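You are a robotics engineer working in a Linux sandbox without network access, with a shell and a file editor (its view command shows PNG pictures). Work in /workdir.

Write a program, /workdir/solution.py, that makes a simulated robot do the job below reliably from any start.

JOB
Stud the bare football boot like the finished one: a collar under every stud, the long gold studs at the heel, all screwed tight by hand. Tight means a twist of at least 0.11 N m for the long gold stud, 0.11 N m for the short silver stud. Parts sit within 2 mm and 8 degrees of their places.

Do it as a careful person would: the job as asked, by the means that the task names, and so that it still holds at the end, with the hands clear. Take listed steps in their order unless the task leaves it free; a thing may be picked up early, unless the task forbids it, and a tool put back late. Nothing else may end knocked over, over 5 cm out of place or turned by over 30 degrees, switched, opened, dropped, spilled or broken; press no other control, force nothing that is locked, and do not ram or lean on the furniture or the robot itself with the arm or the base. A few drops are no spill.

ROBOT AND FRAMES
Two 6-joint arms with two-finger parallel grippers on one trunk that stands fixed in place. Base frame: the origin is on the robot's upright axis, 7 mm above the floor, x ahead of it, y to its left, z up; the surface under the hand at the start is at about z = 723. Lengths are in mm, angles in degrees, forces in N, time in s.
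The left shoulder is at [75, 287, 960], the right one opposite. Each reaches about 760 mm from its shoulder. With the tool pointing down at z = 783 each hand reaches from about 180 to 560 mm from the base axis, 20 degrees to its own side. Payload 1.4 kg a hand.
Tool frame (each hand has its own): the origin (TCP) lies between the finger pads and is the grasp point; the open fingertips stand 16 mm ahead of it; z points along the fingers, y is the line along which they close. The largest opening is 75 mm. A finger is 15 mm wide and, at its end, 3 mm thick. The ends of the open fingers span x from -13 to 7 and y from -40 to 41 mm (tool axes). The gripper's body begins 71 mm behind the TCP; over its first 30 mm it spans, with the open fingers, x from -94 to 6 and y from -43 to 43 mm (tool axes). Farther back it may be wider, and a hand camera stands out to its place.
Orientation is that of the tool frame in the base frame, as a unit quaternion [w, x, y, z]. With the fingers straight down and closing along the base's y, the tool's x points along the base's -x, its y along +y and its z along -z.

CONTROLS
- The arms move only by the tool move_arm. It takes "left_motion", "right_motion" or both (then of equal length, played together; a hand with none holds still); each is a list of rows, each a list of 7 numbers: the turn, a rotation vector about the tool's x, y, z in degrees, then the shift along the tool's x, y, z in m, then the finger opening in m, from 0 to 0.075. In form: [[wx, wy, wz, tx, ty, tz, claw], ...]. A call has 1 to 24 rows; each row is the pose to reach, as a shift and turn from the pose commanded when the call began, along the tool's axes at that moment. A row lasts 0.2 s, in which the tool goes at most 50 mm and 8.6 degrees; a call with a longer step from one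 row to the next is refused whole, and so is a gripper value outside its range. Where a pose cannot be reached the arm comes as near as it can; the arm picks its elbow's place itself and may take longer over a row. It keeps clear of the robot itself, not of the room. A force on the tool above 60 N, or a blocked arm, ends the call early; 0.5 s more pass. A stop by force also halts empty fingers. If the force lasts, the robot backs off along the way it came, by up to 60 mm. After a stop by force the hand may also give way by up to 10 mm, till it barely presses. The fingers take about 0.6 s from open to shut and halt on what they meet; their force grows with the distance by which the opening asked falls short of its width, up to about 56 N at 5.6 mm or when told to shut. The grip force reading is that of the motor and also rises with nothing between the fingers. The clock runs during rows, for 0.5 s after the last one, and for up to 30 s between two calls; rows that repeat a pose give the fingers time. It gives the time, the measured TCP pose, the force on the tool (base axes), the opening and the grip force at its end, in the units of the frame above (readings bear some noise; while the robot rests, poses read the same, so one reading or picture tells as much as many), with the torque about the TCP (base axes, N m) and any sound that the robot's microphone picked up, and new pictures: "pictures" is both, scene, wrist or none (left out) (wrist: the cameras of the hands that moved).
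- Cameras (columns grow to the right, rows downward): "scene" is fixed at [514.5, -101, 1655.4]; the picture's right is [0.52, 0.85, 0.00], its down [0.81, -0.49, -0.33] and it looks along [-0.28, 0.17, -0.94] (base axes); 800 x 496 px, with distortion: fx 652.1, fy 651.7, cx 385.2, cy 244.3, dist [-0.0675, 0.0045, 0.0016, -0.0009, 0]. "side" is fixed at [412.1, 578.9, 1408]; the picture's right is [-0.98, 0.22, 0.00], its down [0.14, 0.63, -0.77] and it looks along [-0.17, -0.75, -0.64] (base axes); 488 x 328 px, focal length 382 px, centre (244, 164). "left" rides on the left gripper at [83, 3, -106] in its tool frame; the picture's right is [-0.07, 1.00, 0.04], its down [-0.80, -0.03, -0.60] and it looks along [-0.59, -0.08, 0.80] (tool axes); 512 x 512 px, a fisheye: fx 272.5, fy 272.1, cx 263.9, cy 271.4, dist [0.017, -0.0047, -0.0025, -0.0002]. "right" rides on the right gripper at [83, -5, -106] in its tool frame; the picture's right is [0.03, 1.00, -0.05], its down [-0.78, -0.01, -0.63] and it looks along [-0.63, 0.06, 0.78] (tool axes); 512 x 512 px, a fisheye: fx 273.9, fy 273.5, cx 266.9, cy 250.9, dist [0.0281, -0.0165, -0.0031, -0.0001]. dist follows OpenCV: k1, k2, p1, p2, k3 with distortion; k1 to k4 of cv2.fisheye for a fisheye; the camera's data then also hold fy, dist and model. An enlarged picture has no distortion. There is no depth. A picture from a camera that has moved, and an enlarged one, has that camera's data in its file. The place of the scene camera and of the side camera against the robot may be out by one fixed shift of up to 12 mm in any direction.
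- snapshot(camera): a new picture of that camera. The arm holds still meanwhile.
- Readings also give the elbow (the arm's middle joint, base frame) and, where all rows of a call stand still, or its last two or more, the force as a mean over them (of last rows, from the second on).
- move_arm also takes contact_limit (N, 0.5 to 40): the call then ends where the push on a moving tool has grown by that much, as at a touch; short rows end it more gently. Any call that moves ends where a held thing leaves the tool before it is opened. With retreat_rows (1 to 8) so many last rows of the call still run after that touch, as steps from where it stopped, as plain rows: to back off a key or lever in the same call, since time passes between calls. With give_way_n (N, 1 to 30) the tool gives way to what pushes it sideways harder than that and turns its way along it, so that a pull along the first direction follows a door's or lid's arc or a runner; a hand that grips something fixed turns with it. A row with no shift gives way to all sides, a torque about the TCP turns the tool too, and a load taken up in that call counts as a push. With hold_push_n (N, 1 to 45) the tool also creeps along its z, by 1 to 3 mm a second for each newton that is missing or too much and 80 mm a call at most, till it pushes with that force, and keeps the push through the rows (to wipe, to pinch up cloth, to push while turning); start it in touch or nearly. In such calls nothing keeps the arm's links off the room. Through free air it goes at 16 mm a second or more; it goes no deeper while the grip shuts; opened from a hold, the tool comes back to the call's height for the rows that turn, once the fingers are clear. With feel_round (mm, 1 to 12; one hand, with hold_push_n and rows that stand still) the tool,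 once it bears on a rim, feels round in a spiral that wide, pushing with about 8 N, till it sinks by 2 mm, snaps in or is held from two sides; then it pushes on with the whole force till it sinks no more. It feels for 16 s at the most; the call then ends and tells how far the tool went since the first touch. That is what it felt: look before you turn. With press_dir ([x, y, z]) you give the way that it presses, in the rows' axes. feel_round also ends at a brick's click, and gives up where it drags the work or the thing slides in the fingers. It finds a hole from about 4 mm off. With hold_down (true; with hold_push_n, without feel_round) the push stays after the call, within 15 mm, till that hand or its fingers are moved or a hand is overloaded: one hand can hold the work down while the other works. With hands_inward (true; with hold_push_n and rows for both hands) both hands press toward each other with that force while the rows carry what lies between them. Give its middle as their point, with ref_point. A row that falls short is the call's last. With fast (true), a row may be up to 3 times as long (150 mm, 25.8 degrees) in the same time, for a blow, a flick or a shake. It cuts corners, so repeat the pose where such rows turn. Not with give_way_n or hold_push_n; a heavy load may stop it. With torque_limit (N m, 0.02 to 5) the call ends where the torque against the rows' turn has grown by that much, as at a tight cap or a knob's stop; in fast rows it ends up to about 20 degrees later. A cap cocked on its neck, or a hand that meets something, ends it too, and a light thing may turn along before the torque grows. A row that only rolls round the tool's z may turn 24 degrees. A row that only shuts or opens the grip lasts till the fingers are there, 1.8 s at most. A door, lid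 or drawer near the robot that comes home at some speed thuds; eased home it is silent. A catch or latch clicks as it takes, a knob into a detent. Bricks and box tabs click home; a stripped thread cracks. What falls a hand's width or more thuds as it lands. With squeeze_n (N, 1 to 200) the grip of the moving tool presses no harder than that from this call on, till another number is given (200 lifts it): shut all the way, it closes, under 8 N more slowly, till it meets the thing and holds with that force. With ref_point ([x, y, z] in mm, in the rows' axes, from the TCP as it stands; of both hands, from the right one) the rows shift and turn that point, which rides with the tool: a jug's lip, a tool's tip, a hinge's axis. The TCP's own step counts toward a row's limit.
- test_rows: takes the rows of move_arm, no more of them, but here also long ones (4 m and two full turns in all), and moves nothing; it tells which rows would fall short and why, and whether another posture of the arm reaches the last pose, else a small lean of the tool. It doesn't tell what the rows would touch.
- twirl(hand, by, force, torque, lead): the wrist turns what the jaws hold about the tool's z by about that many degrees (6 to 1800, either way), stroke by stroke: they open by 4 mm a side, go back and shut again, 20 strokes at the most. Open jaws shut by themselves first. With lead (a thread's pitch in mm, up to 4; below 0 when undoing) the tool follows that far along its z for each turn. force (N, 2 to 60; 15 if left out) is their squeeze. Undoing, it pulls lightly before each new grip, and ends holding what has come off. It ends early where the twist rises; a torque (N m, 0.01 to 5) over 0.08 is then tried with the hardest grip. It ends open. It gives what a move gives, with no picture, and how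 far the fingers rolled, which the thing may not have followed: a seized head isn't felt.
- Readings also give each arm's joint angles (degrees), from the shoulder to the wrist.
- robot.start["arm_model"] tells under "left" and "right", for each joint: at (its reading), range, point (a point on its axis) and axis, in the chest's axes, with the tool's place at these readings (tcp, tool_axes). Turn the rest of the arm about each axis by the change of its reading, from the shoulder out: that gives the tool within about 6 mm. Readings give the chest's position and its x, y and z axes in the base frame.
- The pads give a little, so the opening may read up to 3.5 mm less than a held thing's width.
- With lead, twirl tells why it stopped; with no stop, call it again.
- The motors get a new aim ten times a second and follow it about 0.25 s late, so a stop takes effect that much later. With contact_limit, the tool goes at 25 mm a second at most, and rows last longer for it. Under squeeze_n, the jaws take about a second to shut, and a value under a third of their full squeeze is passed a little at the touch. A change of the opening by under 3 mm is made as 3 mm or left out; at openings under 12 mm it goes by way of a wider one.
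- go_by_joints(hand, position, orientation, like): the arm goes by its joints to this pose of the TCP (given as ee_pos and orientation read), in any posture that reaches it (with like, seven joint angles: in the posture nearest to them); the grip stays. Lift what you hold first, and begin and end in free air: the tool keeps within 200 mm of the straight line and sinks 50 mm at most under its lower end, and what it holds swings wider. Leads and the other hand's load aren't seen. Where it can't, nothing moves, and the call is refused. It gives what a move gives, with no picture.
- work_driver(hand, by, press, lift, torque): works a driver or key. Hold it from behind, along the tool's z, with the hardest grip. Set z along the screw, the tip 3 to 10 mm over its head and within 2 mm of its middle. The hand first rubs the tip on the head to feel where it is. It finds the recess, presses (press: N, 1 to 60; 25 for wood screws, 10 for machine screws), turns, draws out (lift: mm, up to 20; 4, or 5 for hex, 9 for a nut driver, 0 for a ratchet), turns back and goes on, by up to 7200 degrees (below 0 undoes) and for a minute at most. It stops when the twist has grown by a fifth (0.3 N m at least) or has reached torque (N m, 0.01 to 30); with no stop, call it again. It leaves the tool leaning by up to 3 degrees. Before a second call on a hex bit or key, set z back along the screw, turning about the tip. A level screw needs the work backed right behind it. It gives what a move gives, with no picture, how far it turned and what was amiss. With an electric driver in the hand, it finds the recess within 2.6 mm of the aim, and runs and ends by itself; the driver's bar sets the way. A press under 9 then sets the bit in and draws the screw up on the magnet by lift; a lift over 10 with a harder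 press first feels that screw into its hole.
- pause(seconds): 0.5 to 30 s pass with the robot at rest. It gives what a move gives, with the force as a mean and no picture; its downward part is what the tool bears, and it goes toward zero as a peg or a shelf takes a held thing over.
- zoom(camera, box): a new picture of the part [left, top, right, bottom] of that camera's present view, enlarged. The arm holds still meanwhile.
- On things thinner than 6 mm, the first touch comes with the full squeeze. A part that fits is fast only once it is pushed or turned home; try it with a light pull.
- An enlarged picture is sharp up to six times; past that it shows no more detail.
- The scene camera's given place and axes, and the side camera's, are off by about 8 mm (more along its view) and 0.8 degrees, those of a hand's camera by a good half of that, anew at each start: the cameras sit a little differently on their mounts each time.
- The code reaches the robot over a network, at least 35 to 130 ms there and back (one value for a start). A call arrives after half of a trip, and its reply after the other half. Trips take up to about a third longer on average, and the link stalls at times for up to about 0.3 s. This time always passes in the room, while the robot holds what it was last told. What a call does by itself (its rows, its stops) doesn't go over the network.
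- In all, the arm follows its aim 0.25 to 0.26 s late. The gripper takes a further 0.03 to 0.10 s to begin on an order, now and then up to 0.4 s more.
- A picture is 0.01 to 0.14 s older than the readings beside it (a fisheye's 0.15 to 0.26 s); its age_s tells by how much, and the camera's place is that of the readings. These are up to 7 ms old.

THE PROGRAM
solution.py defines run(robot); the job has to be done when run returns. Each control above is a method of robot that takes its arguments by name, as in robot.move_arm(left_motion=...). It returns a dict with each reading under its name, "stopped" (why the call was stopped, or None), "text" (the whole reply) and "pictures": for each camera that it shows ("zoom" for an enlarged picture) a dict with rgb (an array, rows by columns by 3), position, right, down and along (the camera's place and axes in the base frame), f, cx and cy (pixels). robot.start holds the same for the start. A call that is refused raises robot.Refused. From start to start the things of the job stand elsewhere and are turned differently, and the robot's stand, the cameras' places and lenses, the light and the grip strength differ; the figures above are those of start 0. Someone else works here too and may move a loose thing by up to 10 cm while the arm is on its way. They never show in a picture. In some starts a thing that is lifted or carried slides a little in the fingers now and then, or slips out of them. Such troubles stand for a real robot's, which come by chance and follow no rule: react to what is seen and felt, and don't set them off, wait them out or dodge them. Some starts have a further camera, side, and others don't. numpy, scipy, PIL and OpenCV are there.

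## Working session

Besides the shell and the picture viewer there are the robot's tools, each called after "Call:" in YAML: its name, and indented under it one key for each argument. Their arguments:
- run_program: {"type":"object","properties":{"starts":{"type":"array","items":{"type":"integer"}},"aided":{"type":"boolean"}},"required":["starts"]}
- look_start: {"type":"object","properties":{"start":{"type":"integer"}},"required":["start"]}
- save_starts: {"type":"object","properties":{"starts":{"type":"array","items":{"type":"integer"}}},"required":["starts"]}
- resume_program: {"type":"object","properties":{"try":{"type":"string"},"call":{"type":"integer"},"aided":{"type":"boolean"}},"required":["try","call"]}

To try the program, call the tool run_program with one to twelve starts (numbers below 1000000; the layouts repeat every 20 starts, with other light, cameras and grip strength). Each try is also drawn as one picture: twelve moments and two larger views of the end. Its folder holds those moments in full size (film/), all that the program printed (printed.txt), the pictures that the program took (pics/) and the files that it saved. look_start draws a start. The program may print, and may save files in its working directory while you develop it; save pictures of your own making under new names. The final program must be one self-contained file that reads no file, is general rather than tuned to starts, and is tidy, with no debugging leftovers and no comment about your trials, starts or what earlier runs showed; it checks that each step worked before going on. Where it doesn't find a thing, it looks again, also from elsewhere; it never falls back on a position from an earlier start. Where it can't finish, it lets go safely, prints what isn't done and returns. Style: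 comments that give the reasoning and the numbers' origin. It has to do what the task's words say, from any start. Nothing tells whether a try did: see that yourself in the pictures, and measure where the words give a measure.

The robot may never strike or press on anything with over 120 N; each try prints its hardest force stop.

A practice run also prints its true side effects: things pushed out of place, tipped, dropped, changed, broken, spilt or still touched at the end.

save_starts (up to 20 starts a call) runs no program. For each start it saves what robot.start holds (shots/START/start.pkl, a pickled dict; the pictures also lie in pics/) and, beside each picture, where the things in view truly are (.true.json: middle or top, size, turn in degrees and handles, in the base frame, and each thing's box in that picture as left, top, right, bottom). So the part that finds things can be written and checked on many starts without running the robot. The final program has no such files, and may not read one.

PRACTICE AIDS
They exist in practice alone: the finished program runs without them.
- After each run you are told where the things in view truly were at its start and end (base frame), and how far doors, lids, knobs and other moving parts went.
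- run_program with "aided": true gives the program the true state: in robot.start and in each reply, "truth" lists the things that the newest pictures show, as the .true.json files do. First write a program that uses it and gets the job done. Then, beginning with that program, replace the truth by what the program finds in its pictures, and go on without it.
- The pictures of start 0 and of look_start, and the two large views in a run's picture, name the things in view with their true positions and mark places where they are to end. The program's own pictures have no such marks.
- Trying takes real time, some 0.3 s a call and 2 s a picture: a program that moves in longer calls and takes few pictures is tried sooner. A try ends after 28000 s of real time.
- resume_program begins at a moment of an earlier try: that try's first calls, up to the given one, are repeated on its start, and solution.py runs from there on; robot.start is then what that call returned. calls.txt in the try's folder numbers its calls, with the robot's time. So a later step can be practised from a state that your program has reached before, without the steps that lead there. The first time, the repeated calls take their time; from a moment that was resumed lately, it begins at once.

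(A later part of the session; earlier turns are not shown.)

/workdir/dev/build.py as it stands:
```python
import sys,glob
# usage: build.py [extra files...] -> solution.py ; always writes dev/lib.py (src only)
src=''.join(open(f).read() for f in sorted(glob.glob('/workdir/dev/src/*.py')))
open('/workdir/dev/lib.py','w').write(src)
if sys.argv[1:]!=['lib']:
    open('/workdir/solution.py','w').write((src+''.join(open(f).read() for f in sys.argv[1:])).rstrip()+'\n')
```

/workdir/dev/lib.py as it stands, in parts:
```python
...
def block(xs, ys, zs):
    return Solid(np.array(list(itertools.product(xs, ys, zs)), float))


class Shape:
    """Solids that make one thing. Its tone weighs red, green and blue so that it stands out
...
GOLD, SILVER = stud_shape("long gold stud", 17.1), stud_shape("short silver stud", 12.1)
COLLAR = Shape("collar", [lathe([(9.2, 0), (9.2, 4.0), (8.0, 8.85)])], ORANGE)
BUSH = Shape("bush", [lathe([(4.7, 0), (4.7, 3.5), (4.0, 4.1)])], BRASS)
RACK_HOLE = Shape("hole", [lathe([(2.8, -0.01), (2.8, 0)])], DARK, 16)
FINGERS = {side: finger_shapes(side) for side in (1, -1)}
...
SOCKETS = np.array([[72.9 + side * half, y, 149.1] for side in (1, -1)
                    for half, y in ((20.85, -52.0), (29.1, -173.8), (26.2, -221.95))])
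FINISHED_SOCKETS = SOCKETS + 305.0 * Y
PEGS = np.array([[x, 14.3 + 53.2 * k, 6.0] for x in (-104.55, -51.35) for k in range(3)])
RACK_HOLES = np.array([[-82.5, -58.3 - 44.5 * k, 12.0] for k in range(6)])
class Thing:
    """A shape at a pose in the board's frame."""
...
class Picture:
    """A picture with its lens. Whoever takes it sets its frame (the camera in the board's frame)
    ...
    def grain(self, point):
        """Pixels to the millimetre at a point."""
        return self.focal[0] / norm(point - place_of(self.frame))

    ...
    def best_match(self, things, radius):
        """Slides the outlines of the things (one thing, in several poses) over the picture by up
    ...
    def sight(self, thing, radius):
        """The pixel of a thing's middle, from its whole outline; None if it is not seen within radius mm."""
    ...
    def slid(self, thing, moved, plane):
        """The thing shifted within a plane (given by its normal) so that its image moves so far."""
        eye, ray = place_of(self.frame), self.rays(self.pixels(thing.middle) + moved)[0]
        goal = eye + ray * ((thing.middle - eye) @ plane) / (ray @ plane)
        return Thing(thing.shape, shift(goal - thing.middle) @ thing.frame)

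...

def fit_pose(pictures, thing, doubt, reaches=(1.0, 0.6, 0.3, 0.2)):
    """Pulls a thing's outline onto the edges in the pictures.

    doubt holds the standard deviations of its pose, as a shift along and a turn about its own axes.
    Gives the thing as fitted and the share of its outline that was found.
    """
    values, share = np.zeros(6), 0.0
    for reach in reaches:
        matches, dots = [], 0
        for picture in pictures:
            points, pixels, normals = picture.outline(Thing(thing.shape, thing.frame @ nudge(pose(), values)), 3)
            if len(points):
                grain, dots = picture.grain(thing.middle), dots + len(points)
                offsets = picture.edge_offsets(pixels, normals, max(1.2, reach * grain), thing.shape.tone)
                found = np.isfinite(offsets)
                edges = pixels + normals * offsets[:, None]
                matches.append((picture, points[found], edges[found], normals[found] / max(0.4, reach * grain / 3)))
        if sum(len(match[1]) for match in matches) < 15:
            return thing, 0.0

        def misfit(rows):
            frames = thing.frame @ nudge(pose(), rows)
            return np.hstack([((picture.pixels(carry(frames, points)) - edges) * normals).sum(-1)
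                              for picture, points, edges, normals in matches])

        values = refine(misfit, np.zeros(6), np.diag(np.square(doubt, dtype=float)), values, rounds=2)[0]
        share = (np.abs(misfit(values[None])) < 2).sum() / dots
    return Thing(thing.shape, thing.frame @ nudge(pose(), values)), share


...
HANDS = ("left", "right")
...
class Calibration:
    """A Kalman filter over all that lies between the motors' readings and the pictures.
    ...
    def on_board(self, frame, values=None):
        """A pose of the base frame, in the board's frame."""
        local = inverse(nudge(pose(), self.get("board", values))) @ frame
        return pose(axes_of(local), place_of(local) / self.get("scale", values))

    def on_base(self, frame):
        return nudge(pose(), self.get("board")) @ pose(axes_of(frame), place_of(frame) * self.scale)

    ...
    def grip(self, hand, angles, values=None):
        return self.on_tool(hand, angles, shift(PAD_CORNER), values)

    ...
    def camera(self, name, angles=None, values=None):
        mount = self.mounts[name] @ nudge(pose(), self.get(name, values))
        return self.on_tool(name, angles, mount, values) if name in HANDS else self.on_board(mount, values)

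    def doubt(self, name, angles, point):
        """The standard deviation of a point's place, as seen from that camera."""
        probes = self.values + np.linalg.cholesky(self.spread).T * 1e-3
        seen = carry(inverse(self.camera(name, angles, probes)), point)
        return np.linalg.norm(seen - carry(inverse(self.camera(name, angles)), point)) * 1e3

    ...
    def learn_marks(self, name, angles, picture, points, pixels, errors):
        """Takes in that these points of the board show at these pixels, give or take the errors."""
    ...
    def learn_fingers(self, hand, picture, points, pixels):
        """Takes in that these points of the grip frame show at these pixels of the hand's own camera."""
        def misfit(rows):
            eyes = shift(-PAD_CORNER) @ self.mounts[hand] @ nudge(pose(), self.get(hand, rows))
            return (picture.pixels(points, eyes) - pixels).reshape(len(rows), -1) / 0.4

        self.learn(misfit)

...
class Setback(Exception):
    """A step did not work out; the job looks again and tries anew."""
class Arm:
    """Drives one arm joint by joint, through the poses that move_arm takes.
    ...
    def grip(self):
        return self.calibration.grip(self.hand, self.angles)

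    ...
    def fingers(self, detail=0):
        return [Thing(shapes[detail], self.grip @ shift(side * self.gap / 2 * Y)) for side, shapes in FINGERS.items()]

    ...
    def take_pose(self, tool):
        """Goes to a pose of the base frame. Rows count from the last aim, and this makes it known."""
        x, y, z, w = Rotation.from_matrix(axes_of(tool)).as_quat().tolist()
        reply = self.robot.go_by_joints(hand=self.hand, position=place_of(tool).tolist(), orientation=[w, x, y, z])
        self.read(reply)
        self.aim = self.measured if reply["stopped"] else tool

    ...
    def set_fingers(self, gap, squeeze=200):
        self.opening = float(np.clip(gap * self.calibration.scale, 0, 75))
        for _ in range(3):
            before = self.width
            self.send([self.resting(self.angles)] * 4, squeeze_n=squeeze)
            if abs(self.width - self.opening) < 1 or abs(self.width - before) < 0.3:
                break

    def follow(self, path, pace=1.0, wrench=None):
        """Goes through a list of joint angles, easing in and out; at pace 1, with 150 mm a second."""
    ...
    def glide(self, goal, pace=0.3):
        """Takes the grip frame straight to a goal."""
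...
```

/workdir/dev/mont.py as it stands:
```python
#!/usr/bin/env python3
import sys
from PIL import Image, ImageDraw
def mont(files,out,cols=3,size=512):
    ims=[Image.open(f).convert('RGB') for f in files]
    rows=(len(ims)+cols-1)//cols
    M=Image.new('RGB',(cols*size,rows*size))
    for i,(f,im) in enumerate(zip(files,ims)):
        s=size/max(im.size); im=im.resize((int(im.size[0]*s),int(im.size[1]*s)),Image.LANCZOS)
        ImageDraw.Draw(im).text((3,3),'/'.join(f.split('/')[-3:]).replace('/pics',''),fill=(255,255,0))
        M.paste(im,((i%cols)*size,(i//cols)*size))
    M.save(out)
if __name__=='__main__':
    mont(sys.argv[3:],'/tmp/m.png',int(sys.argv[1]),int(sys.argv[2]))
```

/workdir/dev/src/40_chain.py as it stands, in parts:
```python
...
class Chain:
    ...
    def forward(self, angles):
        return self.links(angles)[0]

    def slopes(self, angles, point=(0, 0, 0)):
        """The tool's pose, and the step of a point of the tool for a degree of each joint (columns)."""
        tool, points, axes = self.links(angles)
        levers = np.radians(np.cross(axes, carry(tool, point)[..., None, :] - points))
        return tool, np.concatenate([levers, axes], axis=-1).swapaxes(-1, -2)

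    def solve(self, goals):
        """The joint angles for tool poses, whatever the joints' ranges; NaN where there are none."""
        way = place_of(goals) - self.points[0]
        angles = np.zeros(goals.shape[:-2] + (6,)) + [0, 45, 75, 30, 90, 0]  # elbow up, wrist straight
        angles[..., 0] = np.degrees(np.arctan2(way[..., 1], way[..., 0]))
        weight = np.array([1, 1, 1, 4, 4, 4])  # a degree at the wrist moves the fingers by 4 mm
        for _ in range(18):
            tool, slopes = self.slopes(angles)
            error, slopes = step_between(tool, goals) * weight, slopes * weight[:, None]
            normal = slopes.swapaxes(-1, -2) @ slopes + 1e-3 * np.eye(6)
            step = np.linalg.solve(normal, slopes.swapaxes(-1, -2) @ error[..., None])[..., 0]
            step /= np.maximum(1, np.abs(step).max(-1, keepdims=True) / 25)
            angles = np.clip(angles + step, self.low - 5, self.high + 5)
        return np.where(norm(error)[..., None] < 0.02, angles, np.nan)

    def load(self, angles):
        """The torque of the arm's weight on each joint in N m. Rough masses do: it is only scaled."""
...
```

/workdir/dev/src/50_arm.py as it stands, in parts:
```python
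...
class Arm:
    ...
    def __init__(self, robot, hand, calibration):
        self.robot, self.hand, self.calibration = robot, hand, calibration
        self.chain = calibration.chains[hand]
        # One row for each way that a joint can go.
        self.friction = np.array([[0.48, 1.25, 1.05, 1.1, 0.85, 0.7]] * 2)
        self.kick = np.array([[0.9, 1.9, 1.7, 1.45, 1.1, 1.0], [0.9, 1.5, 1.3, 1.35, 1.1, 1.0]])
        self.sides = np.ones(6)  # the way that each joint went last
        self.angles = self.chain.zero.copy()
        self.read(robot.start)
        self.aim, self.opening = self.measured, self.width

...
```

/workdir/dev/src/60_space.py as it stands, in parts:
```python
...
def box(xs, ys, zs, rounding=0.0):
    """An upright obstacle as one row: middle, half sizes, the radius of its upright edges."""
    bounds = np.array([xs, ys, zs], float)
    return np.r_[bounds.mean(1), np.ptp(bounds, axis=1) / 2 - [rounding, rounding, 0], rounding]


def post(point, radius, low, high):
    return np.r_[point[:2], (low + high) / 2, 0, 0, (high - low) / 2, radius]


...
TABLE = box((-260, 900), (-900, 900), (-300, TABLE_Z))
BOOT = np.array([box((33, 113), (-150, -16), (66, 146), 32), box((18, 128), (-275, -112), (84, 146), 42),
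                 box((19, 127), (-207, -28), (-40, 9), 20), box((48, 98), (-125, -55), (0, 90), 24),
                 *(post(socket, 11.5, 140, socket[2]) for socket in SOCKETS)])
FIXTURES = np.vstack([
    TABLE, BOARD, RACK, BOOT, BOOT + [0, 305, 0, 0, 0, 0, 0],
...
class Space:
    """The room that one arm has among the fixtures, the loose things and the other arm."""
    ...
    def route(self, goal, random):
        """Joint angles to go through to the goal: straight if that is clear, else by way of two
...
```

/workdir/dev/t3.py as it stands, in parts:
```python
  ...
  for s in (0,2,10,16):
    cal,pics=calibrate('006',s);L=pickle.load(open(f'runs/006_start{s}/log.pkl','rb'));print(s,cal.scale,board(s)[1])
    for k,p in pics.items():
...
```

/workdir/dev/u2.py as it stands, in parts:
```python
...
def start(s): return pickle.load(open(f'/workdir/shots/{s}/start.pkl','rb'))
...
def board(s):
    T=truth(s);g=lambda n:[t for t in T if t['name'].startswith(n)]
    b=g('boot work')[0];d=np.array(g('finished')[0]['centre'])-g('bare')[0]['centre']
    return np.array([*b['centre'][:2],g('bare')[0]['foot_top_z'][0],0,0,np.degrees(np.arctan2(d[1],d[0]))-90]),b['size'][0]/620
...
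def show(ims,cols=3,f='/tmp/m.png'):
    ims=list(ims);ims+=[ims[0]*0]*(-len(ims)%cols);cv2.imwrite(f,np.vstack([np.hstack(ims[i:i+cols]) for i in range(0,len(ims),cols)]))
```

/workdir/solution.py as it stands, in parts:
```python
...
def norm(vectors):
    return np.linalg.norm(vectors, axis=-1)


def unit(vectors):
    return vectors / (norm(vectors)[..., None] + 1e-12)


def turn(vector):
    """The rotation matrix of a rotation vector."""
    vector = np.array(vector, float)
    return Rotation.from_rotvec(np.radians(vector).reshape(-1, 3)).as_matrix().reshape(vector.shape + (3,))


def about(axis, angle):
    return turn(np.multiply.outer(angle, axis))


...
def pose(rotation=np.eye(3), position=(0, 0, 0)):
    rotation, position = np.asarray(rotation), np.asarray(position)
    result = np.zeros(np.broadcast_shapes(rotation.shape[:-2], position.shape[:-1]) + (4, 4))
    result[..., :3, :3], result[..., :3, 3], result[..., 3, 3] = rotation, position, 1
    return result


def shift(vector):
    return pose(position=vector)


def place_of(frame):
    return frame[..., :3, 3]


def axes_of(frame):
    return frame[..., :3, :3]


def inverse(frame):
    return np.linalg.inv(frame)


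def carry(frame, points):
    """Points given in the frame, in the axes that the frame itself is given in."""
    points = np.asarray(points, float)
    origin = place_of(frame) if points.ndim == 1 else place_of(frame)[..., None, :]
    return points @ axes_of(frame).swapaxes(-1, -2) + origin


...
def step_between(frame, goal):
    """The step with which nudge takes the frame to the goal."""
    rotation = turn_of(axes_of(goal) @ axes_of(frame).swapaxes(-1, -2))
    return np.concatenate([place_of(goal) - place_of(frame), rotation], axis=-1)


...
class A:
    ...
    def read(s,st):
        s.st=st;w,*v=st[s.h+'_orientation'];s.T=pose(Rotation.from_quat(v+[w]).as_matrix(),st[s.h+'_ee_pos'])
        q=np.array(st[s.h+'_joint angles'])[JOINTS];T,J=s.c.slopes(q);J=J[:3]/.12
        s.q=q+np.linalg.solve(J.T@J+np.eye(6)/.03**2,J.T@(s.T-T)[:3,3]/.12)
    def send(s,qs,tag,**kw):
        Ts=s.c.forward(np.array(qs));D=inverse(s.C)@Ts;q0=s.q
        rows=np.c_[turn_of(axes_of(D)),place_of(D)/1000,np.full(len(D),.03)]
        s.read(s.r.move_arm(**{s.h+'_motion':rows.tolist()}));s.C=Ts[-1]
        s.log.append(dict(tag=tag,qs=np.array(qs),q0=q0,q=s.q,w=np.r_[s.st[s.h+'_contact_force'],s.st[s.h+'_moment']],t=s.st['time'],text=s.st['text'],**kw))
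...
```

View /tmp/m.png

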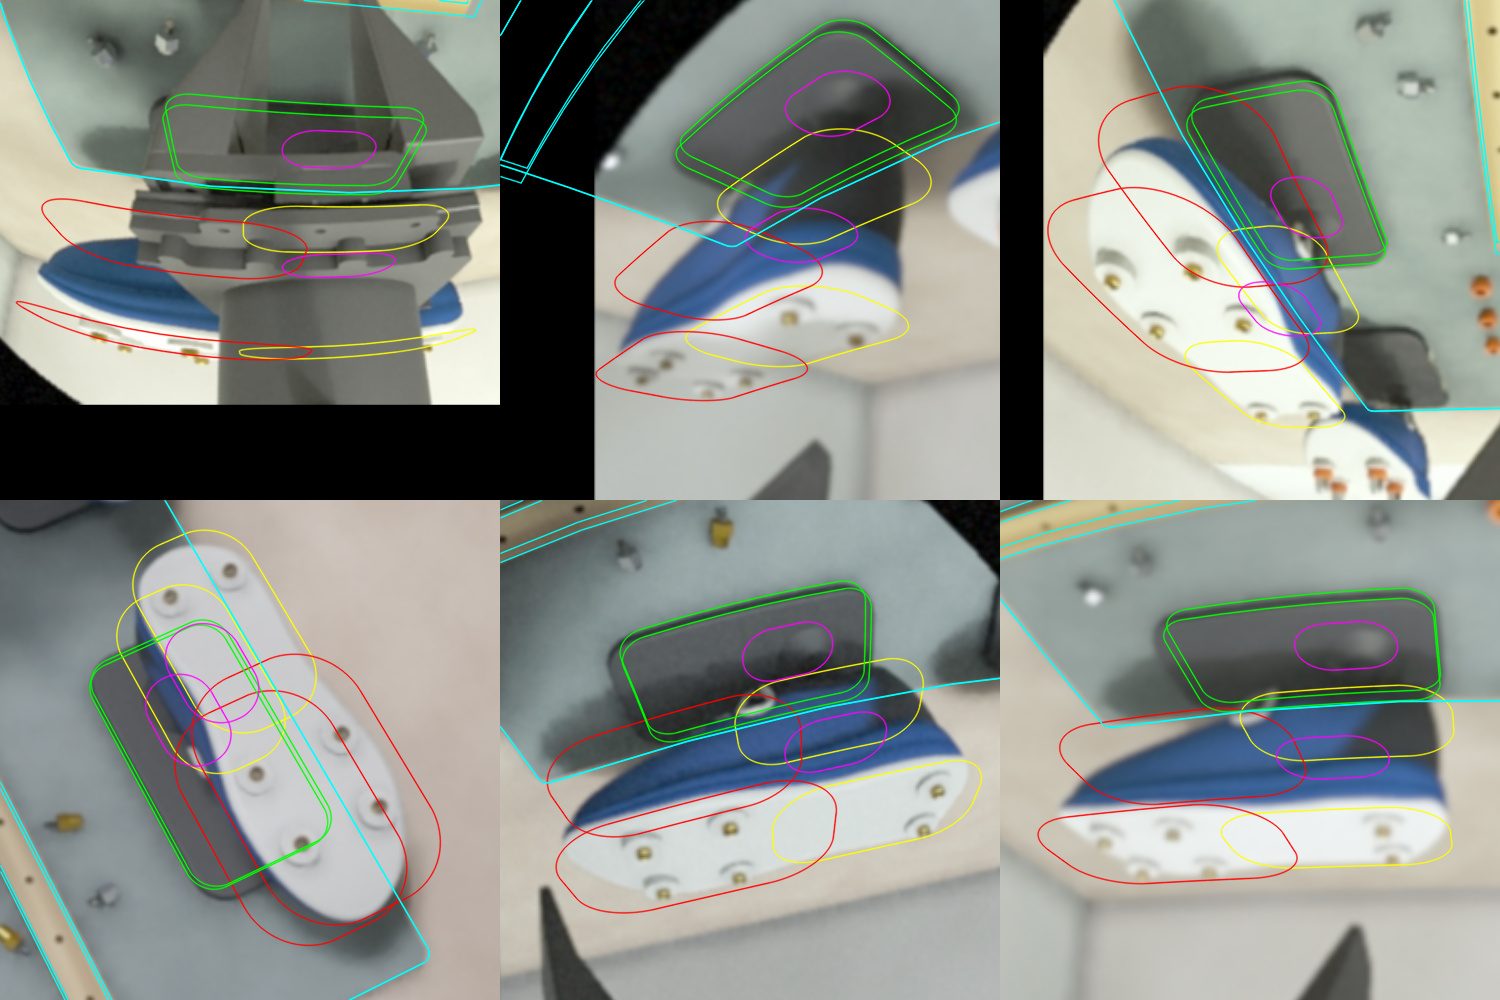

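```bash
cd /workdir; python3 - <<'E'
f='dev/src/60_space.py';s=open(f).read()
a=s.index('BOOT = np');b=s.index('FIXTURES =')
s=s[:a]+'''BOOT = np.array([box((35, 111), (-165, -17), (66, 146), 34), box((24, 122), (-247, -120), (90, 146), 46),
                 box((37, 109), (-274, -190), (106, 146), 35), *(post(at, 11.5, 140, at[2]) for at in SOCKETS),
                 box((19, 127), (-216, -28), (-40, 9), 16), post([73, -75], 26, 0, 90)])  # its stand comes last
'''+s[b:]
open(f,'w').write(s)
f='dev/src/40_chain.py';s=open(f).read()
s=s.replace("np.degrees(np.arctan2(way[..., 1], way[..., 0]))","np.degrees(np.arctan2(way[..., 1], way[..., 0])) * self.axes[0, 2]")
open(f,'w').write(s)
E
cat > dev/src/70_bench.py <<'E'
# ---------------------------------------------------------------------------------------------
# The bench: both arms, the cameras and what is known of the things
# ---------------------------------------------------------------------------------------------

FOLDED = np.array([0.0, -28, 110, 68, 90, 0])  # the hand drawn in, 15 cm above the boots
SOLES = [Thing(Shape("boot", [block((45, 101), (-250, -35), (112, 143))]), shift(y * Y)) for y in (0, 305)]
FINISHED_STUDS = [Thing(GOLD if socket[1] > 200 else SILVER, shift(socket + COLLAR.top * Z))
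                  for socket in FINISHED_SOCKETS]
FINGER_ROOTS = Shape("finger", [block((-60, 3), (-60, 60), (-40, -17))])


def attitude(yaw, tilt):
    """The hand's axes: heading that way on the board, with the fingers swung forward from straight
    down by the tilt. Its camera then looks level at a tilt of 52 degrees, and straight down at -38."""
    return about(Z, yaw) @ about(Y, 180 - np.asarray(tilt))


def grid(*ranges):
    return [values.ravel() for values in np.meshgrid(*ranges, indexing="ij")]


class Bench:
    def __init__(self, robot):
        self.robot, self.random = robot, np.random.default_rng(0)
        self.calibration = Calibration(robot.start)
        self.arms = {hand: Arm(robot, hand, self.calibration) for hand in HANDS}
        self.lenses = {name: Picture(robot.start["pictures"][name]) for name in (*HANDS, "scene")}
        self.fixed_marks = ([Thing(COLLAR, shift(at)) for at in FINISHED_SOCKETS]
                            + [Thing(BUSH, shift(at)) for at in SOCKETS]
                            + [Thing(RACK_HOLE, shift(at)) for at in RACK_HOLES])
        self.things = [Thing(COLLAR, shift(at)) for at in PEGS]  # the loose parts, as last seen
        self.held = None  # the part in the working hand, in its grip frame
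        self.working, self.surveyed = None, []

    # Looking

    def angles_of(self, name):
        return self.arms[name].angles if name in HANDS else None

    def lens(self, name):
        """The camera's whole view as it stands now, to tell where things will show."""
        self.lenses[name].frame = self.calibration.camera(name, self.angles_of(name))
        return self.lenses[name]

    def picture(self, name, point=None, radius=0):
        """A new picture: the whole view, or one enlarged to so many millimetres round a point."""
        lens = self.lens(name)
        if point is None:
            picture = Picture(self.robot.snapshot(camera=name)["pictures"][name])
        else:
            half = lens.size * np.clip(radius * lens.grain(point) / lens.size[1], 1 / 12, 0.4)
            middle = np.clip(lens.pixels(point), half, lens.size - half)
            window = np.rint(np.r_[middle - half, middle + half]).astype(int).tolist()
            picture = Picture(self.robot.zoom(camera=name, box=window)["pictures"]["zoom"])
        picture.frame = lens.frame
        picture.screens = SOLES + FINISHED_STUDS + [finger for arm in self.arms.values() for finger in arm.fingers()]
        return picture

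    def collars(self):
        return [thing for thing in self.things if thing.shape is COLLAR]

    def take_bearings(self, name, picture):
        """Corrects the calibration by the known marks in a picture; gives how many were seen."""
        angles, screens, seen = self.angles_of(name), picture.screens, []
        parts = self.things + ([Thing(self.held.shape, self.working.grip @ self.held.frame)] if self.held else [])
        for mark in self.fixed_marks + self.collars():
            if (np.abs(picture.pixels(mark.middle) / picture.size - 0.5) < 0.5).all():
                picture.screens = screens + [part for part in parts if part is not mark]
                pixel = picture.sight(mark, min(8, 1.5 + 3 * self.calibration.doubt(name, angles, mark.middle)))
                if pixel is not None:
                    seen.append((mark.middle, pixel, 0.07 if mark in self.fixed_marks else 0.15))
        picture.screens = screens
        if seen:
            points, pixels, errors = map(np.array, zip(*seen))
            errors = np.hypot(0.2, errors * picture.grain(points))
            self.calibration.learn_marks(name, angles, picture, points, pixels, errors)
        return len(seen)

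    def find_board(self, name):
        picture = self.picture(name)
        orange = np.array([thing.middle for thing in self.fixed_marks + self.things if thing.shape is COLLAR])
        return (self.calibration.find_board(name, self.angles_of(name), picture, orange)
                and self.take_bearings(name, picture) >= 6)

    # Getting about

    def other(self, arm):
        return self.arms["left" if arm.hand == "right" else "right"]

    def space(self, arm, gap=None, ignoring=()):
        things = [thing for thing in self.things if thing not in ignoring]
        held = self.held if arm is self.working else None
        return Space(arm, self.other(arm), things, arm.gap if gap is None else gap, held)

    def travel(self, arm, angles):
        arm.follow(self.space(arm).route(angles, self.random))

    def park(self, arm):
        """Folds the arm and swings it outward, as far as the wall leaves room."""
        places = FOLDED + np.outer([-50, -35, -20, -10, 0], np.eye(6)[0])
        self.travel(arm, places[np.minimum(self.space(arm).room(places), 40).argmax()])

    def take_up(self, arm):
        """Makes this the arm that works; the other one keeps out of its way."""
        if self.working is not arm:
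            self.park(self.other(arm))
            self.working = arm
        if arm not in self.surveyed:
            self.survey(arm)

    def heading(self, arm, points):
        """The direction from the arm's shoulder to the points, as a yaw."""
        way = points - place_of(self.calibration.on_board(shift(arm.chain.points[0])))
        return np.degrees(np.arctan2(way[..., 1], way[..., 0]))

    def begin(self):
        """Draws both hands out of the scene camera's view and finds the board."""
        for arm in self.arms.values():
            if arm.measured[2, 3] < 980:  # beside the boots: straight up first
                arm.follow([arm.chain.solve(shift([-15, 0, 80]) @ arm.measured)], 0.6)
            arm.take_pose(arm.chain.forward(FOLDED))
        for arm in self.arms.values():
            arm.send([FOLDED] * 3)
        if self.find_board("scene"):
            return
        for swing, arm in itertools.product((20, 35, 0), self.arms.values()):
            arm.follow([FOLDED + [swing, 22, -18, 12, 0, 0]])
            found = self.find_board(arm.hand)
            arm.follow([FOLDED])
            if found:
                return
        raise Setback("the board with the boots was not found")

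    def survey(self, arm):
        """Calibrates an arm: looks at the board from the postures that it is least sure of."""
        places = self.random.uniform([-220, -300, 190], [60, 250, 300], (1500, 3))
        yaws = self.heading(arm, places) + self.random.uniform(-85, 85, len(places))
        grips = pose(attitude(yaws, self.random.uniform(-30, 45, len(places))), places)
        orange = np.array([thing.middle for thing in self.fixed_marks + self.things if thing.shape is COLLAR])
        views = fingers = 0
        for attempt in range(16):
            postures = arm.solve(grips, spare=4)
            postures = postures[self.space(arm).room(postures) > (40 if views < 2 else 25)]
            cameras = self.calibration.camera(arm.hand, postures)
            in_view = (unit(carry(inverse(cameras), orange)) @ unit(np.array([0, -0.2, 1])) > 0.74).sum(1)
            postures = postures[in_view >= min(10, np.sort(in_view)[-20:][0])]
            postures = self.random.permutation(postures)[:25]
            ahead = carry(self.calibration.grip(arm.hand, postures), 60 * Z)
            doubts = [self.calibration.doubt(arm.hand, *view) for view in zip(postures, ahead)]
            arm.opening = (64, 22)[attempt % 2]
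            self.travel(arm, postures[np.argmax(doubts)])
            if max(doubts) > 2.5:
                views += self.find_board(arm.hand)
            else:
                views += self.take_bearings(arm.hand, self.picture(arm.hand)) >= 6
            if fingers < 4:
                fingers += self.see_fingertips(arm)
            if views >= 8 and fingers >= 4:
                self.surveyed.append(arm)
                return
        raise Setback(f"the {arm.hand} hand's camera did not make out the board and its fingertips")

    def see_fingertips(self, arm):
        """Measures where the hand's camera sits against its fingertips."""
        picture = self.picture(arm.hand, carry(arm.grip, -6 * Z), arm.gap / 2 + 18)
        picture.screens = [Thing(FINGER_ROOTS, arm.grip)]
        tips = arm.fingers(detail=1)
        corners = np.array([place_of(tip.frame) for tip in tips])
        seen = [picture.sight(tip, 12) for tip in tips]
        if any(pixel is None for pixel in seen):
            return False
        moves = np.array([pixel - picture.pixels(tip.middle) for pixel, tip in zip(seen, tips)])
        points = np.outer(list(FINGERS), Y) * arm.width / 2
        self.calibration.learn_fingers(arm.hand, picture, points, picture.pixels(corners) + moves)
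        return True


E
cat > dev/rec.py <<'E'
import pickle, traceback
np.set_printoptions(precision=2,suppress=True,linewidth=170)
class Rec:
    def __init__(s,r): s.r=r;s.start=r.start;s.Refused=r.Refused;s.log=[];s.n=0;s.keep('start',{},r.start)
    def keep(s,name,kw,o):
        d=dict(o);d['pictures']={k:{a:b for a,b in p.items() if a!='rgb'} for k,p in (o.get('pictures') or {}).items()}
        s.log.append((name,kw,d,s.n));s.n+=bool(d['pictures'])
    def __getattr__(s,name):
        def f(**kw):
            try: o=getattr(s.r,name)(**kw)
            except s.Refused as e: s.log.append((name,kw,str(e),s.n));raise
            s.keep(name,kw,o);return o
        return f
    def save(s):
        if not getattr(s.r,'fake',0): pickle.dump(s.log,open('log.pkl','wb'));open('trace.txt','w').write('\n'.join(TRACE)+'\n')
TRACE=[]
def P(*a):
    t='[%d|%d] '%(len(REC.log)-1,REC.n-1)+' '.join('%.2f'%x if isinstance(x,(float,np.floating)) else str(x) for x in a);TRACE.append(t)
    if getattr(REC.r,'fake',0)>1: print(t)
def run(robot):
    global REC
    REC=Rec(robot)
    try: main(REC)
    except Exception:
        if getattr(robot,'fake',0): raise
        print(traceback.format_exc()[-700:])
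    finally: REC.save()
E
cat > dev/e6.py <<'E'
def show_cal(b,arm):
    P('scale',b.calibration.scale*100,'board',b.calibration.get('board'),'eye',b.calibration.get(arm.hand),'fr',arm.friction.ravel(),'kick',arm.kick.ravel())
def bear(b,arm,point=None,r=0,tag=''):
    g=arm.grip;p=b.picture(arm.hand,point,r);n=b.take_bearings(arm.hand,p);P('  bear',tag,n,step_between(g,arm.grip));return p
def best_grasp(b,arm,point,tilts,ignoring,gap,pref=45,spare=2):
    yaw,tilt=grid(np.arange(-70,71,10.),tilts);G=pose(attitude(b.heading(arm,point)+yaw,tilt),point);sp=b.space(arm,gap,ignoring)
    sp.hand=sp.hand[sp.hand[:,2]<-10]
    room=sp.room(arm.solve(G,spare));k=np.argmax(np.minimum(room,6)*10-abs(tilt-pref)*.5-abs(yaw)*.05);P('grasp',yaw[k],tilt[k],room[k]);return G[k]
def settle(b,arm,*a,**k):
    n=len(REC.log);e=arm.settle(*a,**k);P('  settle',len(REC.log)-n,e)
def heading_axes(G): y=unit(G[:3,1]*[1,1,0]);return np.c_[np.cross(y,Z),y,Z]
def pick(b,arm,t,z,gap):
    G=best_grasp(b,arm,carry(t.frame,z*Z),np.arange(30,51,2.),[t],gap,42);arm.opening=gap
    b.travel(arm,arm.solve(shift(40*Z)@G));bear(b,arm)
    arm.glide(shift(10*Z)@G);bear(b,arm);p=bear(b,arm,t.middle+5*Z)
    if t.shape is not COLLAR:
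        sc,t2,mv=p.best_match([Thing(t.shape,t.frame@pose(about(Z,a))) for a in range(0,60,10)],3);P('match',sc,mv);t.frame=t2.frame
    f,sh=fit_pose([p],t,[1,1,1,2,2,20]);P('fit',sh,step_between(t.frame,f.frame))
    arm.glide(shift(1.5*Z)@G,.15);settle(b,arm,G,[.5,.7,.4,2,2,3],heading_axes(G))
    bear(b,arm);p=bear(b,arm,t.middle);f,sh=fit_pose([p],t,[1,1,1,2,2,20]);P('fit',sh,step_between(t.frame,f.frame))
    settle(b,arm,G,[.5,.7,.4,2,2,3],heading_axes(G))
    g=arm.grip;arm.set_fingers(0,25);P('closed',arm.gap,arm.reply[arm.hand+'_grip_force'],step_between(g,arm.grip))
    bear(b,arm);p=b.picture(arm.hand,t.middle);f,sh=fit_pose([p],t,[1,1,1,4,4,20]);P('fit',sh,step_between(t.frame,f.frame))
    b.things.remove(t);b.held=Thing(t.shape,inverse(arm.grip)@f.frame)
    arm.glide(shift(40*Z)@arm.grip,.2);inhand(b,arm)
def inhand(b,arm,p=None):
    t=Thing(b.held.shape,arm.grip@b.held.frame);p=p or b.picture(arm.hand,t.middle);f,sh=fit_pose([p],t,[1,1,1,4,4,20],(2,1,.6,.3,.2));A=heading_axes(arm.grip)
    P('inhand',sh,(step_between(t.frame,f.frame).reshape(2,3)@A).ravel(),'at',(place_of(f.frame)-place_of(arm.grip))@A,'gap',arm.gap);b.held.frame=inverse(arm.grip)@f.frame
def place(b,arm,foot,hover,sink):
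    G=best_grasp(b,arm,foot+12*Z,np.array([42.]),[],arm.gap)
    up=(G@b.held.frame)[:3,2];G=pose(turn(np.degrees(np.cross(up,Z)))@axes_of(G),place_of(G))
    rider=lambda:b.held.frame@shift(b.held.shape.bottom*Z)
    goal=pose(axes_of(G@rider()),foot);G=goal@inverse(rider())
    b.travel(arm,arm.solve(shift(40*Z)@G));bear(b,arm)
    w=-unit(arm.slopes(place_of(rider()),arm.solve(G))[:3,1]);x=unit(np.cross(G[:3,1],w));A=np.c_[x,np.cross(w,x),w];P('way',w)
    arm.glide(shift((hover+2)*w)@G,.2)
    for k in range(4):
        bear(b,arm);p=bear(b,arm,foot+hover*Z);inhand(b,arm,p);e=(place_of(arm.grip@rider())-foot)@A;P(' off',e)
        if k and norm(e[:2])<.35: break
        settle(b,arm,pose(axes_of(G@rider()),foot+hover*w),[.25,.25,2,2,2,5],A,rider())
    arm.follow([arm.angles+np.eye(6)[1]*(e[2]+sink+3)/norm(arm.slopes()[:3,1])],.1);P(' down',(place_of(arm.grip@rider())-foot)@A,arm.reply['text'][-60:])
    bear(b,arm);inhand(b,arm,b.picture(arm.hand,foot+4*Z));P(' down',(place_of(arm.grip@rider())-foot)@A);return A
def tru(b,name,near):
    r=b.robot.snapshot(camera='scene');c=place_of(b.calibration.on_base(shift(near)))
    P('TRUTH',min([t for t in r['truth'] if name in t['name']],key=lambda t:norm(t['centre']-c)))
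def main(robot):
    b=Bench(robot);b.begin();arm=b.arms['right'];show_cal(b,arm);b.take_up(arm);show_cal(b,arm);b.calibration.lessons=None
    S=SOCKETS[4]
    pick(b,arm,b.things[0],.9,32)
    place(b,arm,S+BUSH.top*Z,5,4)
    arm.set_fingers(32);b.held=None;c=Thing(COLLAR,shift(S));p=b.picture(arm.hand,c.middle);f,sh=fit_pose([p],c,[1,1,1,4,4,1]);P('collar',sh,step_between(c.frame,f.frame));b.things.append(c)
    arm.glide(shift(40*Z)@arm.grip,.2);tru(b,'collar',S);show_cal(b,arm)
    C=[place_of(b.calibration.on_board(shift(t['centre']))) for t in robot.start['truth'] if 'silver' in t['name']];c=max(C,key=lambda c:c[2])
    t=Thing(SILVER,shift(RACK_HOLES[norm(RACK_HOLES-c).argmin()]));b.things.append(t)
    pick(b,arm,t,2,28)
    A=place(b,arm,S+BUSH.top*Z,9,3)
    tru(b,'silver',S)
    for stroke in range(10):
        top=S+Z*place_of(arm.grip)[2]-Z*S[2];h=b.heading(arm,S)
        G=arm.grip;n=6 if stroke==0 else 12
        path=arm.solve(shift(top)@pose(about(Z,-10.*np.arange(1,n+1)))@shift(-top)@G)
        arm.follow(path,.7,wrench=[0,0,-3,0,0,0]);P('turned',place_of(arm.grip)-S,arm.gap,step_between(b.calibration.grip(arm.hand,path[-1]),arm.grip),arm.reply[arm.hand+'_moment'],[l for l in arm.reply['text'].split('\n') if not l.startswith(('time','left','right','chest'))])
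        bear(b,arm)
        if b.held: inhand(b,arm);t.frame=arm.grip@b.held.frame;b.held=None;b.things.append(t)
        arm.set_fingers(30);p=bear(b,arm,S+12*Z)
        sc,t2,mv=p.best_match([Thing(t.shape,pose(about(Z,a),[*S[:2],t.frame[2,3]])) for a in range(0,60,6)],3)
        f,sh=fit_pose([p],p.slid(t2,mv,heading_axes(arm.grip)[:,0]),[.5,.5,1,4,4,20]);t.frame=f.frame;P('STUD',sc,sh,step_between(shift(S+COLLAR.top*Z),f.frame))
        z=max(t.frame[2,3]+1.5,S[2]+COLLAR.top+2.5)
        Gs=pose(attitude(h+np.arange(-50,61,10.),42),[*S[:2],z]);arm.follow(arm.solve(shift(3*Z)@Gs),.8);P('back',step_between(Gs[-1],arm.grip))
        bear(b,arm);settle(b,arm,Gs[-1],[1,.8,.7,2,2,3],heading_axes(Gs[-1]));arm.set_fingers(0,20);P('closed',arm.gap)
    arm.set_fingers(30);arm.glide(shift(40*Z)@arm.grip,.2);show_cal(b,arm)
E
python3 dev/build.py dev/rec.py dev/e6.py; cat > dev/replay.py <<'E'
from u2 import *
class End(Exception): pass
class Fake:
    class Refused(Exception): pass
    def __init__(s,d,upto=10**9,fake=1):
        s.d=d;s.log=pickle.load(open(d+'/log.pkl','rb'))[:upto+1];s.k=0;s.fake=fake;s.start=s.get(0)
    def get(s,k):
        name,kw,o,n=s.log[k]
        if isinstance(o,str): raise s.Refused(o)
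        o=dict(o);o['pictures']={c:dict(p,rgb=cv2.imread(f'{s.d}/pics/{n:03d}_{c}.png')[:,:,::-1]) for c,p in o['pictures'].items()};return o
    def __getattr__(s,name):
        def f(**kw):
            s.k+=1
            if s.k>=len(s.log): raise End()
            if s.log[s.k][0]!=name: raise End(f'diverged at {s.k}: {name} vs {s.log[s.k][0]}')
            return s.get(s.k)
        return f
def replay(d,upto=10**9,fake=1,src=None):
    """runs the program on a recorded try; returns (globals, {function name: locals}) at the point where it stops"""
    g={};exec(compile(open(src or (d+'/solution.py' if os.path.exists(d+'/solution.py') else '/workdir/solution.py')).read(),'sol','exec'),g);L={}
    try: g['run'](Fake(d,upto,fake))
    except Exception as e:
        if not isinstance(e,End): import traceback;traceback.print_exc()
        elif e.args: print(e)
        tb=e.__traceback__
        while tb: L[tb.tb_frame.f_code.co_name]=dict(tb.tb_frame.f_locals);tb=tb.tb_next
    return g,L
E
```

```text
(no output)
```

Call:
run_program:
  starts: [2]
  aided: true

```text
start 2: the program crashed; ended at 3 s after 3 calls; force stops 0; side effects: none; picture: runs/008_start2/film.png
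truly, at the start (base frame, mm): stud collar middle [321.0, 116.0, 746.0], turned -101.0 degrees; stud collar middle [310.0, 63.0, 746.0], turned -101.0 degrees; stud collar middle [299.0, 11.0, 746.0], turned -101.0 degrees; stud collar middle [373.0, 105.0, 746.0], turned -101.0 degrees; stud collar middle [363.0, 53.0, 746.0], turned -101.0 degrees; stud collar middle [352.0, 0.0, 746.0], turned -101.0 degrees; long gold stud middle [261.0, -97.0, 741.0], turned 56.0 degrees; long gold stud middle [340.0, -226.0, 741.0], turned -31.0 degrees; short silver stud middle [278.0, -26.0, 741.0], turned -114.0 degrees; short silver stud middle [289.0, -153.0, 750.0], turned -101.0 degrees; short silver stud middle [226.0, -218.0, 741.0], turned 53.0 degrees; short silver stud middle [226.0, -269.0, 741.0], turned -100.0 degrees; bare football boot middle [443.0, -182.0, 813.0], turned -101.0 degrees; finished football boot middle [503.0, 119.0, 824.0], turned -101.0 degrees; boot work board middle [400.0, -24.0, 737.0], turned -101.0 degrees
truly, at the end (base frame, mm): stud collar middle [321.0, 116.0, 746.0], turned -101.0 degrees; stud collar middle [310.0, 63.0, 746.0], turned -101.0 degrees; stud collar middle [299.0, 11.0, 746.0], turned -101.0 degrees; stud collar middle [373.0, 105.0, 746.0], turned -101.0 degrees; stud collar middle [363.0, 53.0, 746.0], turned -101.0 degrees; stud collar middle [352.0, 0.0, 746.0], turned -101.0 degrees; long gold stud middle [261.0, -97.0, 741.0], turned 56.0 degrees; long gold stud middle [340.0, -226.0, 741.0], turned -31.0 degrees; short silver stud middle [278.0, -26.0, 741.0], turned -114.0 degrees; short silver stud middle [289.0, -153.0, 750.0], turned -101.0 degrees; short silver stud middle [226.0, -218.0, 741.0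], turned 53.0 degrees; short silver stud middle [226.0, -269.0, 741.0], turned -100.0 degrees; bare football boot middle [443.0, -182.0, 813.0], turned -101.0 degrees; finished football boot middle [503.0, 119.0, 824.0], turned -101.0 degrees; boot work board middle [400.0, -24.0, 737.0], turned -101.0 degrees
Traceback (most recent call last):
  File "solution.py", line 1187, in run
    try: main(REC)
         ~~~~^^^^^
  File "solution.py", line 1238, in main
    b=Bench(robot);b.begin();arm=b.arms['right'];show_cal(b,arm);b.take_up(arm);show_cal(b,arm);b.calibration.lessons=None
                   ~~~~~~~^^
  File "solution.py", line 1110, in begin
    arm.send([FOLDED] * 3)
    ~~~~~~~~^^^^^^^^^^^^^^
  File "solution.py", line 722, in send
    reply = self.robot.move_arm(**{self.hand + "_motion": rows.tolist()}, **options)
  File "solution.py", line 1174, in f
    try: o=getattr(s.r,name)(**kw)
           ~~~~~~~~~~~~~~~~~^^^^^^
Refused: 0.0751 is not a number from 0 to 0.075
```

```bash
cd /workdir; sed -i 's/self.aim, self.opening = self.measured, self.width$/self.aim, self.opening = self.measured, min(self.width, 75)/' dev/src/50_arm.py; sed -i "s/getattr(s.r,'fake',0)/vars(s.r).get('fake',0)/; s/getattr(REC.r,'fake',0)/vars(REC.r).get('fake',0)/; s/getattr(robot,'fake',0)/vars(robot).get('fake',0)/" dev/rec.py; python3 dev/build.py dev/rec.py dev/e6.py; wc -l dev/src/*; ls runs/008_start2
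```

```text
  103 dev/src/10_maths.py
  111 dev/src/20_shapes.py
  181 dev/src/30_pictures.py
   64 dev/src/40_chain.py
  159 dev/src/45_calibration.py
  204 dev/src/50_arm.py
  165 dev/src/60_space.py
  177 dev/src/70_bench.py
 1164 total
calls.txt
film
film.png
pics
printed.txt
solution.py
```

Call:
run_program:
  starts: [2]
  aided: true

```text
start 2: the program ran to its end; ended at 123 s after 96 calls; force stops 0; side effects: none; picture: runs/009_start2/film.png
truly, at the start (base frame, mm): stud collar middle [321.0, 116.0, 746.0], turned -101.0 degrees; stud collar middle [310.0, 63.0, 746.0], turned -101.0 degrees; stud collar middle [299.0, 11.0, 746.0], turned -101.0 degrees; stud collar middle [373.0, 105.0, 746.0], turned -101.0 degrees; stud collar middle [363.0, 53.0, 746.0], turned -101.0 degrees; stud collar middle [352.0, 0.0, 746.0], turned -101.0 degrees; long gold stud middle [261.0, -97.0, 741.0], turned 56.0 degrees; long gold stud middle [340.0, -226.0, 741.0], turned -31.0 degrees; short silver stud middle [278.0, -26.0, 741.0], turned -114.0 degrees; short silver stud middle [289.0, -153.0, 750.0], turned -101.0 degrees; short silver stud middle [226.0, -218.0, 741.0], turned 53.0 degrees; short silver stud middle [226.0, -269.0, 741.0], turned -100.0 degrees; bare football boot middle [443.0, -182.0, 813.0], turned -101.0 degrees; finished football boot middle [503.0, 119.0, 824.0], turned -101.0 degrees; boot work board middle [400.0, -24.0, 737.0], turned -101.0 degrees
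truly, at the end (base frame, mm): stud collar middle [321.0, 116.0, 746.0], turned -101.0 degrees; stud collar middle [310.0, 63.0, 746.0], turned -101.0 degrees; stud collar middle [408.0, -204.0, 891.0], turned -142.0 degrees; stud collar middle [373.0, 105.0, 746.0], turned -101.0 degrees; stud collar middle [363.0, 53.0, 746.0], turned -101.0 degrees; stud collar middle [352.0, 0.0, 746.0], turned -101.0 degrees; long gold stud middle [261.0, -97.0, 741.0], turned 56.0 degrees; long gold stud middle [340.0, -226.0, 741.0], turned -31.0 degrees; short silver stud middle [278.0, -26.0, 741.0], turned -114.0 degrees; short silver stud middle [289.0, -153.0, 750.0], turned -101.0 degrees; short silver stud middle [226.0, -218.0, 741.0], turned 53.0 degrees; short silver stud middle [226.0, -269.0, 741.0], turned -100.0 degrees; bare football boot middle [443.0, -182.0, 813.0], turned -101.0 degrees; boot work board middle [400.0, -24.0, 737.0], turned -101.0 degrees; finished football boot middle [503.0, 119.0, 824.0], turned -101.0 degrees
"solution.py", line 1187, in run
    try: main(REC)
         ~~~~^^^^^
  File "solution.py", line 1246, in main
    pick(b,arm,t,2,28)
    ~~~~^^^^^^^^^^^^^^
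  File "solution.py", line 1205, in pick
    b.travel(arm,arm.solve(shift(40*Z)@G));bear(b,arm)
    ~~~~~~~~^^^^^^^^^^^^^^^^^^^^^^^^^^^^^^
  File "solution.py", line 1083, in travel
    arm.follow(self.space(arm).route(angles, self.random))
    ~~~~~~~~~~^^^^^^^^^^^^^^^^^^^^^^^^^^^^^^^^^^^^^^^^^^^^
  File "solution.py", line 763, in follow
    self.send(aims)
    ~~~~~~~~~^^^^^^
  File "solution.py", line 730, in send
    raise Setback(f"the {self.hand} arm fell short of its aim")
<run_path>.Setback: the right arm fell short of its aim
```

```bash
cd /workdir; cut -c1-220 runs/009_start2/trace.txt | head -100
```

```text
[5|1] scale 100.95 board [406.04 -19.45 739.07   0.05  -0.04 -10.64] eye [0. 0. 0. 0. 0. 0.] fr [0.48 1.25 1.05 1.1  0.85 0.7  0.48 1.25 1.05 1.1  0.85 0.7 ] kick [0.9  1.9  1.7  1.45 1.1  1.   0.9  1.5  1.3  1.35 1.1  1
[26|13] scale 100.41 board [388.06 -22.79 736.24  -0.09   0.56 -11.02] eye [ 0.79  1.5   2.8  -0.42 -0.11  0.24] fr [0.54 0.98 1.29 0.98 0.99 0.76 0.46 1.06 1.05 1.02 0.87 0.88] kick [0.9  1.9  1.7  1.45 1.1  1.   0.9  1
[26|13] grasp 0.00 42.00 12.70
[28|14]   bear  9 [ 0.07 -3.05 -0.08 -0.26 -0.07 -0.03]
[30|15]   bear  5 [-0.28  0.04 -0.19  0.    0.08 -0.06]
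[31|16]   bear  3 [ 0.05 -0.    0.01 -0.    0.03 -0.03]
[31|16] fit 0.98 [-0.07 -0.04 -0.32 -0.16  0.13 -1.23]
[33|16]   settle 1 0.88
[34|17]   bear  4 [-0.36 -0.4  -0.22 -0.07  0.04  0.02]
[35|18]   bear  2 [-0.02 -0.05  0.   -0.01  0.02 -0.  ]
[35|18] fit 0.94 [ 0.13  0.41 -0.41  0.14  0.06 -0.69]
[40|18]   settle 5 0.98
[42|18] closed 15.93 24.90 [ 0.22 -0.12  0.23  0.   -0.04  0.04]
[43|19]   bear  4 [ 0.09 -0.03  0.22 -0.01 -0.08  0.09]
[44|20] fit 1.00 [ 0.37 -0.12 -0.27  0.03  0.14 -1.78]
[46|21] inhand 1.00 [-0.05  0.05  0.08  0.15 -0.14  1.75] at [ 0.13  0.07 -1.93] gap 15.93
[46|21] grasp 0.00 42.00 22.44
[49|22]   bear  15 [-0.32 -0.75 -0.57 -0.13  0.14  0.  ]
[49|22] way [0.19 0.1  0.98]
[51|23]   bear  14 [ 0.01  0.06 -0.44 -0.08  0.08 -0.11]
[52|24]   bear  2 [ 0.04  0.02 -0.04  0.   -0.01  0.01]
[52|24] inhand 1.00 [ 0.28 -0.03 -0.13 -0.15  0.33 -0.79] at [ 0.39  0.03 -2.06] gap 15.92
[52|24]  off [ 0.74 -0.47  5.12]
[65|24]   settle 13 0.57
[66|25]   bear  14 [ 0.14 -0.52 -0.35 -0.09  0.05 -0.14]
[67|26]   bear  2 [ 0.08 -0.01 -0.04  0.01 -0.01  0.02]
[67|26] inhand 1.00 [ 0.28 -0.01 -0.1  -0.03 -0.06 -1.16] at [ 0.66  0.02 -2.17] gap 15.92
[67|26]  off [ 0.19 -0.45  4.29]
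[70|26]   settle 3 0.73
[71|27]   bear  13 [-0.46  0.89 -0.12  0.03  0.07  0.11]
[72|28]   bear  2 [ 0.02  0.02 -0.01 -0.   -0.01  0.01]
[72|28] inhand 1.00 [ 0.08  0.   -0.03 -0.03  0.01 -0.5 ] at [ 0.74  0.07 -2.2 ] gap 15.92
[72|28]  off [0.28 1.12 4.63]
[82|28]   settle 10 0.92
[83|29]   bear  14 [ 0.38 -1.14 -0.15 -0.18 -0.03 -0.05]
[84|30]   bear  2 [ 0.08  0.   -0.07  0.01 -0.01  0.02]
[84|30] inhand 1.00 [-0.08  0.01  0.04 -0.03 -0.05 -0.48] at [ 0.66  0.01 -2.17] gap 15.92
[84|30]  off [ 0.09 -0.99  5.46]
[86|30]   settle 2 0.37
[87|30]  down [ 1.12 -0.1  -4.33] st axes: [[1.0, 0.0, 0.0], [0.0, 1.0, 0.0], [0.0, 0.0, 1.0]]
[88|31]   bear  12 [-0.19  0.37 -0.01  0.07  0.05 -0.07]
[89|32] inhand 0.97 [ 0.18 -0.04 -0.04 -0.06 -1.1   1.67] at [ 0.79  0.01 -2.22] gap 15.92
[89|32]  down [ 1.31  0.27 -4.35]
[91|33] collar 0.89 [ 0.16  0.03 -0.15 -0.2   0.26  0.5 ]
[93|34] TRUTH {'name': 'stud collar', 'centre': [408.0, -204.0, 891.0], 'size': [18.0, 18.0, 9.0], 'yaw': -142.0, 'tilt': 0, 'foot_top_z': [886.0, 895.0]}
[93|34] scale 100.50 board [387.96 -22.49 734.62  -0.1    0.54 -11.07] eye [ 0.94  1.59  2.81 -0.38 -0.16  0.22] fr [0.51 1.05 1.27 1.16 0.94 0.7  0.46 0.97 1.04 1.12 0.82 0.78] kick [0.9  1.5  1.7  1.82 1.1  1.02 0.9  1
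[93|34] grasp -60.00 42.00 10.56
```

```bash
cd /workdir; cat > /tmp/t.py <<'E'
from replay import *
L=pickle.load(open('runs/009_start2/log.pkl','rb'))
print([l for l in L[-2][2]['text'].split('\n') if not l.startswith(('left','chest'))],len(L[-2][1]['right_motion']))
g,l=replay('runs/009_start2');print(l['travel']['angles'],l['send']['aims'].round(0))
E
dev/py /tmp/t.py 2>&1 | grep -v '^  '; dev/py dev/mont.py 3 450 runs/009_start2/pics/0{17_right,18_zoom,21_zoom,29_right,30_zoom,32_zoom}.png
```

```text
[ WARN:0@0.295] global loadsave.cpp:275 findDecoder imread_('runs/009_start2/pics/001_scene.png'): can't open/read file: check file path/integrity
Traceback (most recent call last):
TypeError: 'NoneType' object is not subscriptable
['time: 122.6', 'right_ee_pos: [315.3, -138.8, 832.2]', 'right_orientation: [0.331, 0.233, 0.914, -0.019]', 'right_contact_force: [1.0, -0.7, 2.6]', 'right_moment: [0.12, 0.03, 0.08]', 'right_grip_width: 27.9', 'right_grip_force: 0.0', 'right_joint angles: [43.2, 3.8, 0.0, 141.0, 13.8, 123.1, 65.4]', 'right_elbow: [87.1, -273.9, 1223.1]', "right hand out of reach, approached as far as the arm can: row 12 (row 12: the arm would meet the robot's body; short by 22.0 mm and 3.0 degrees)", "right joints allow a turn about the tool's z of: [50.0, 0.0]"] 16
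Traceback (most recent call last):
KeyError: 'travel'Traceback (most recent call last):
  File "/workdir/dev/mont.py", line 14, in <module>
    mont(sys.argv[3:],'/tmp/m.png',int(sys.argv[1]),int(sys.argv[2]))
    ~~~~^^^^^^^^^^^^^^^^^^^^^^^^^^^^^^^^^^^^^^^^^^^^^^^^^^^^^^^^^^^^^
  File "/workdir/dev/mont.py", line 5, in mont
    ims=[Image.open(f).convert('RGB') for f in files]
         ~~~~~~~~~~^^^
    fp = builtins.open(filename, "rb")
FileNotFoundError: [Errno 2] No such file or directory: 'runs/009_start2/pics/017_right.png'
```

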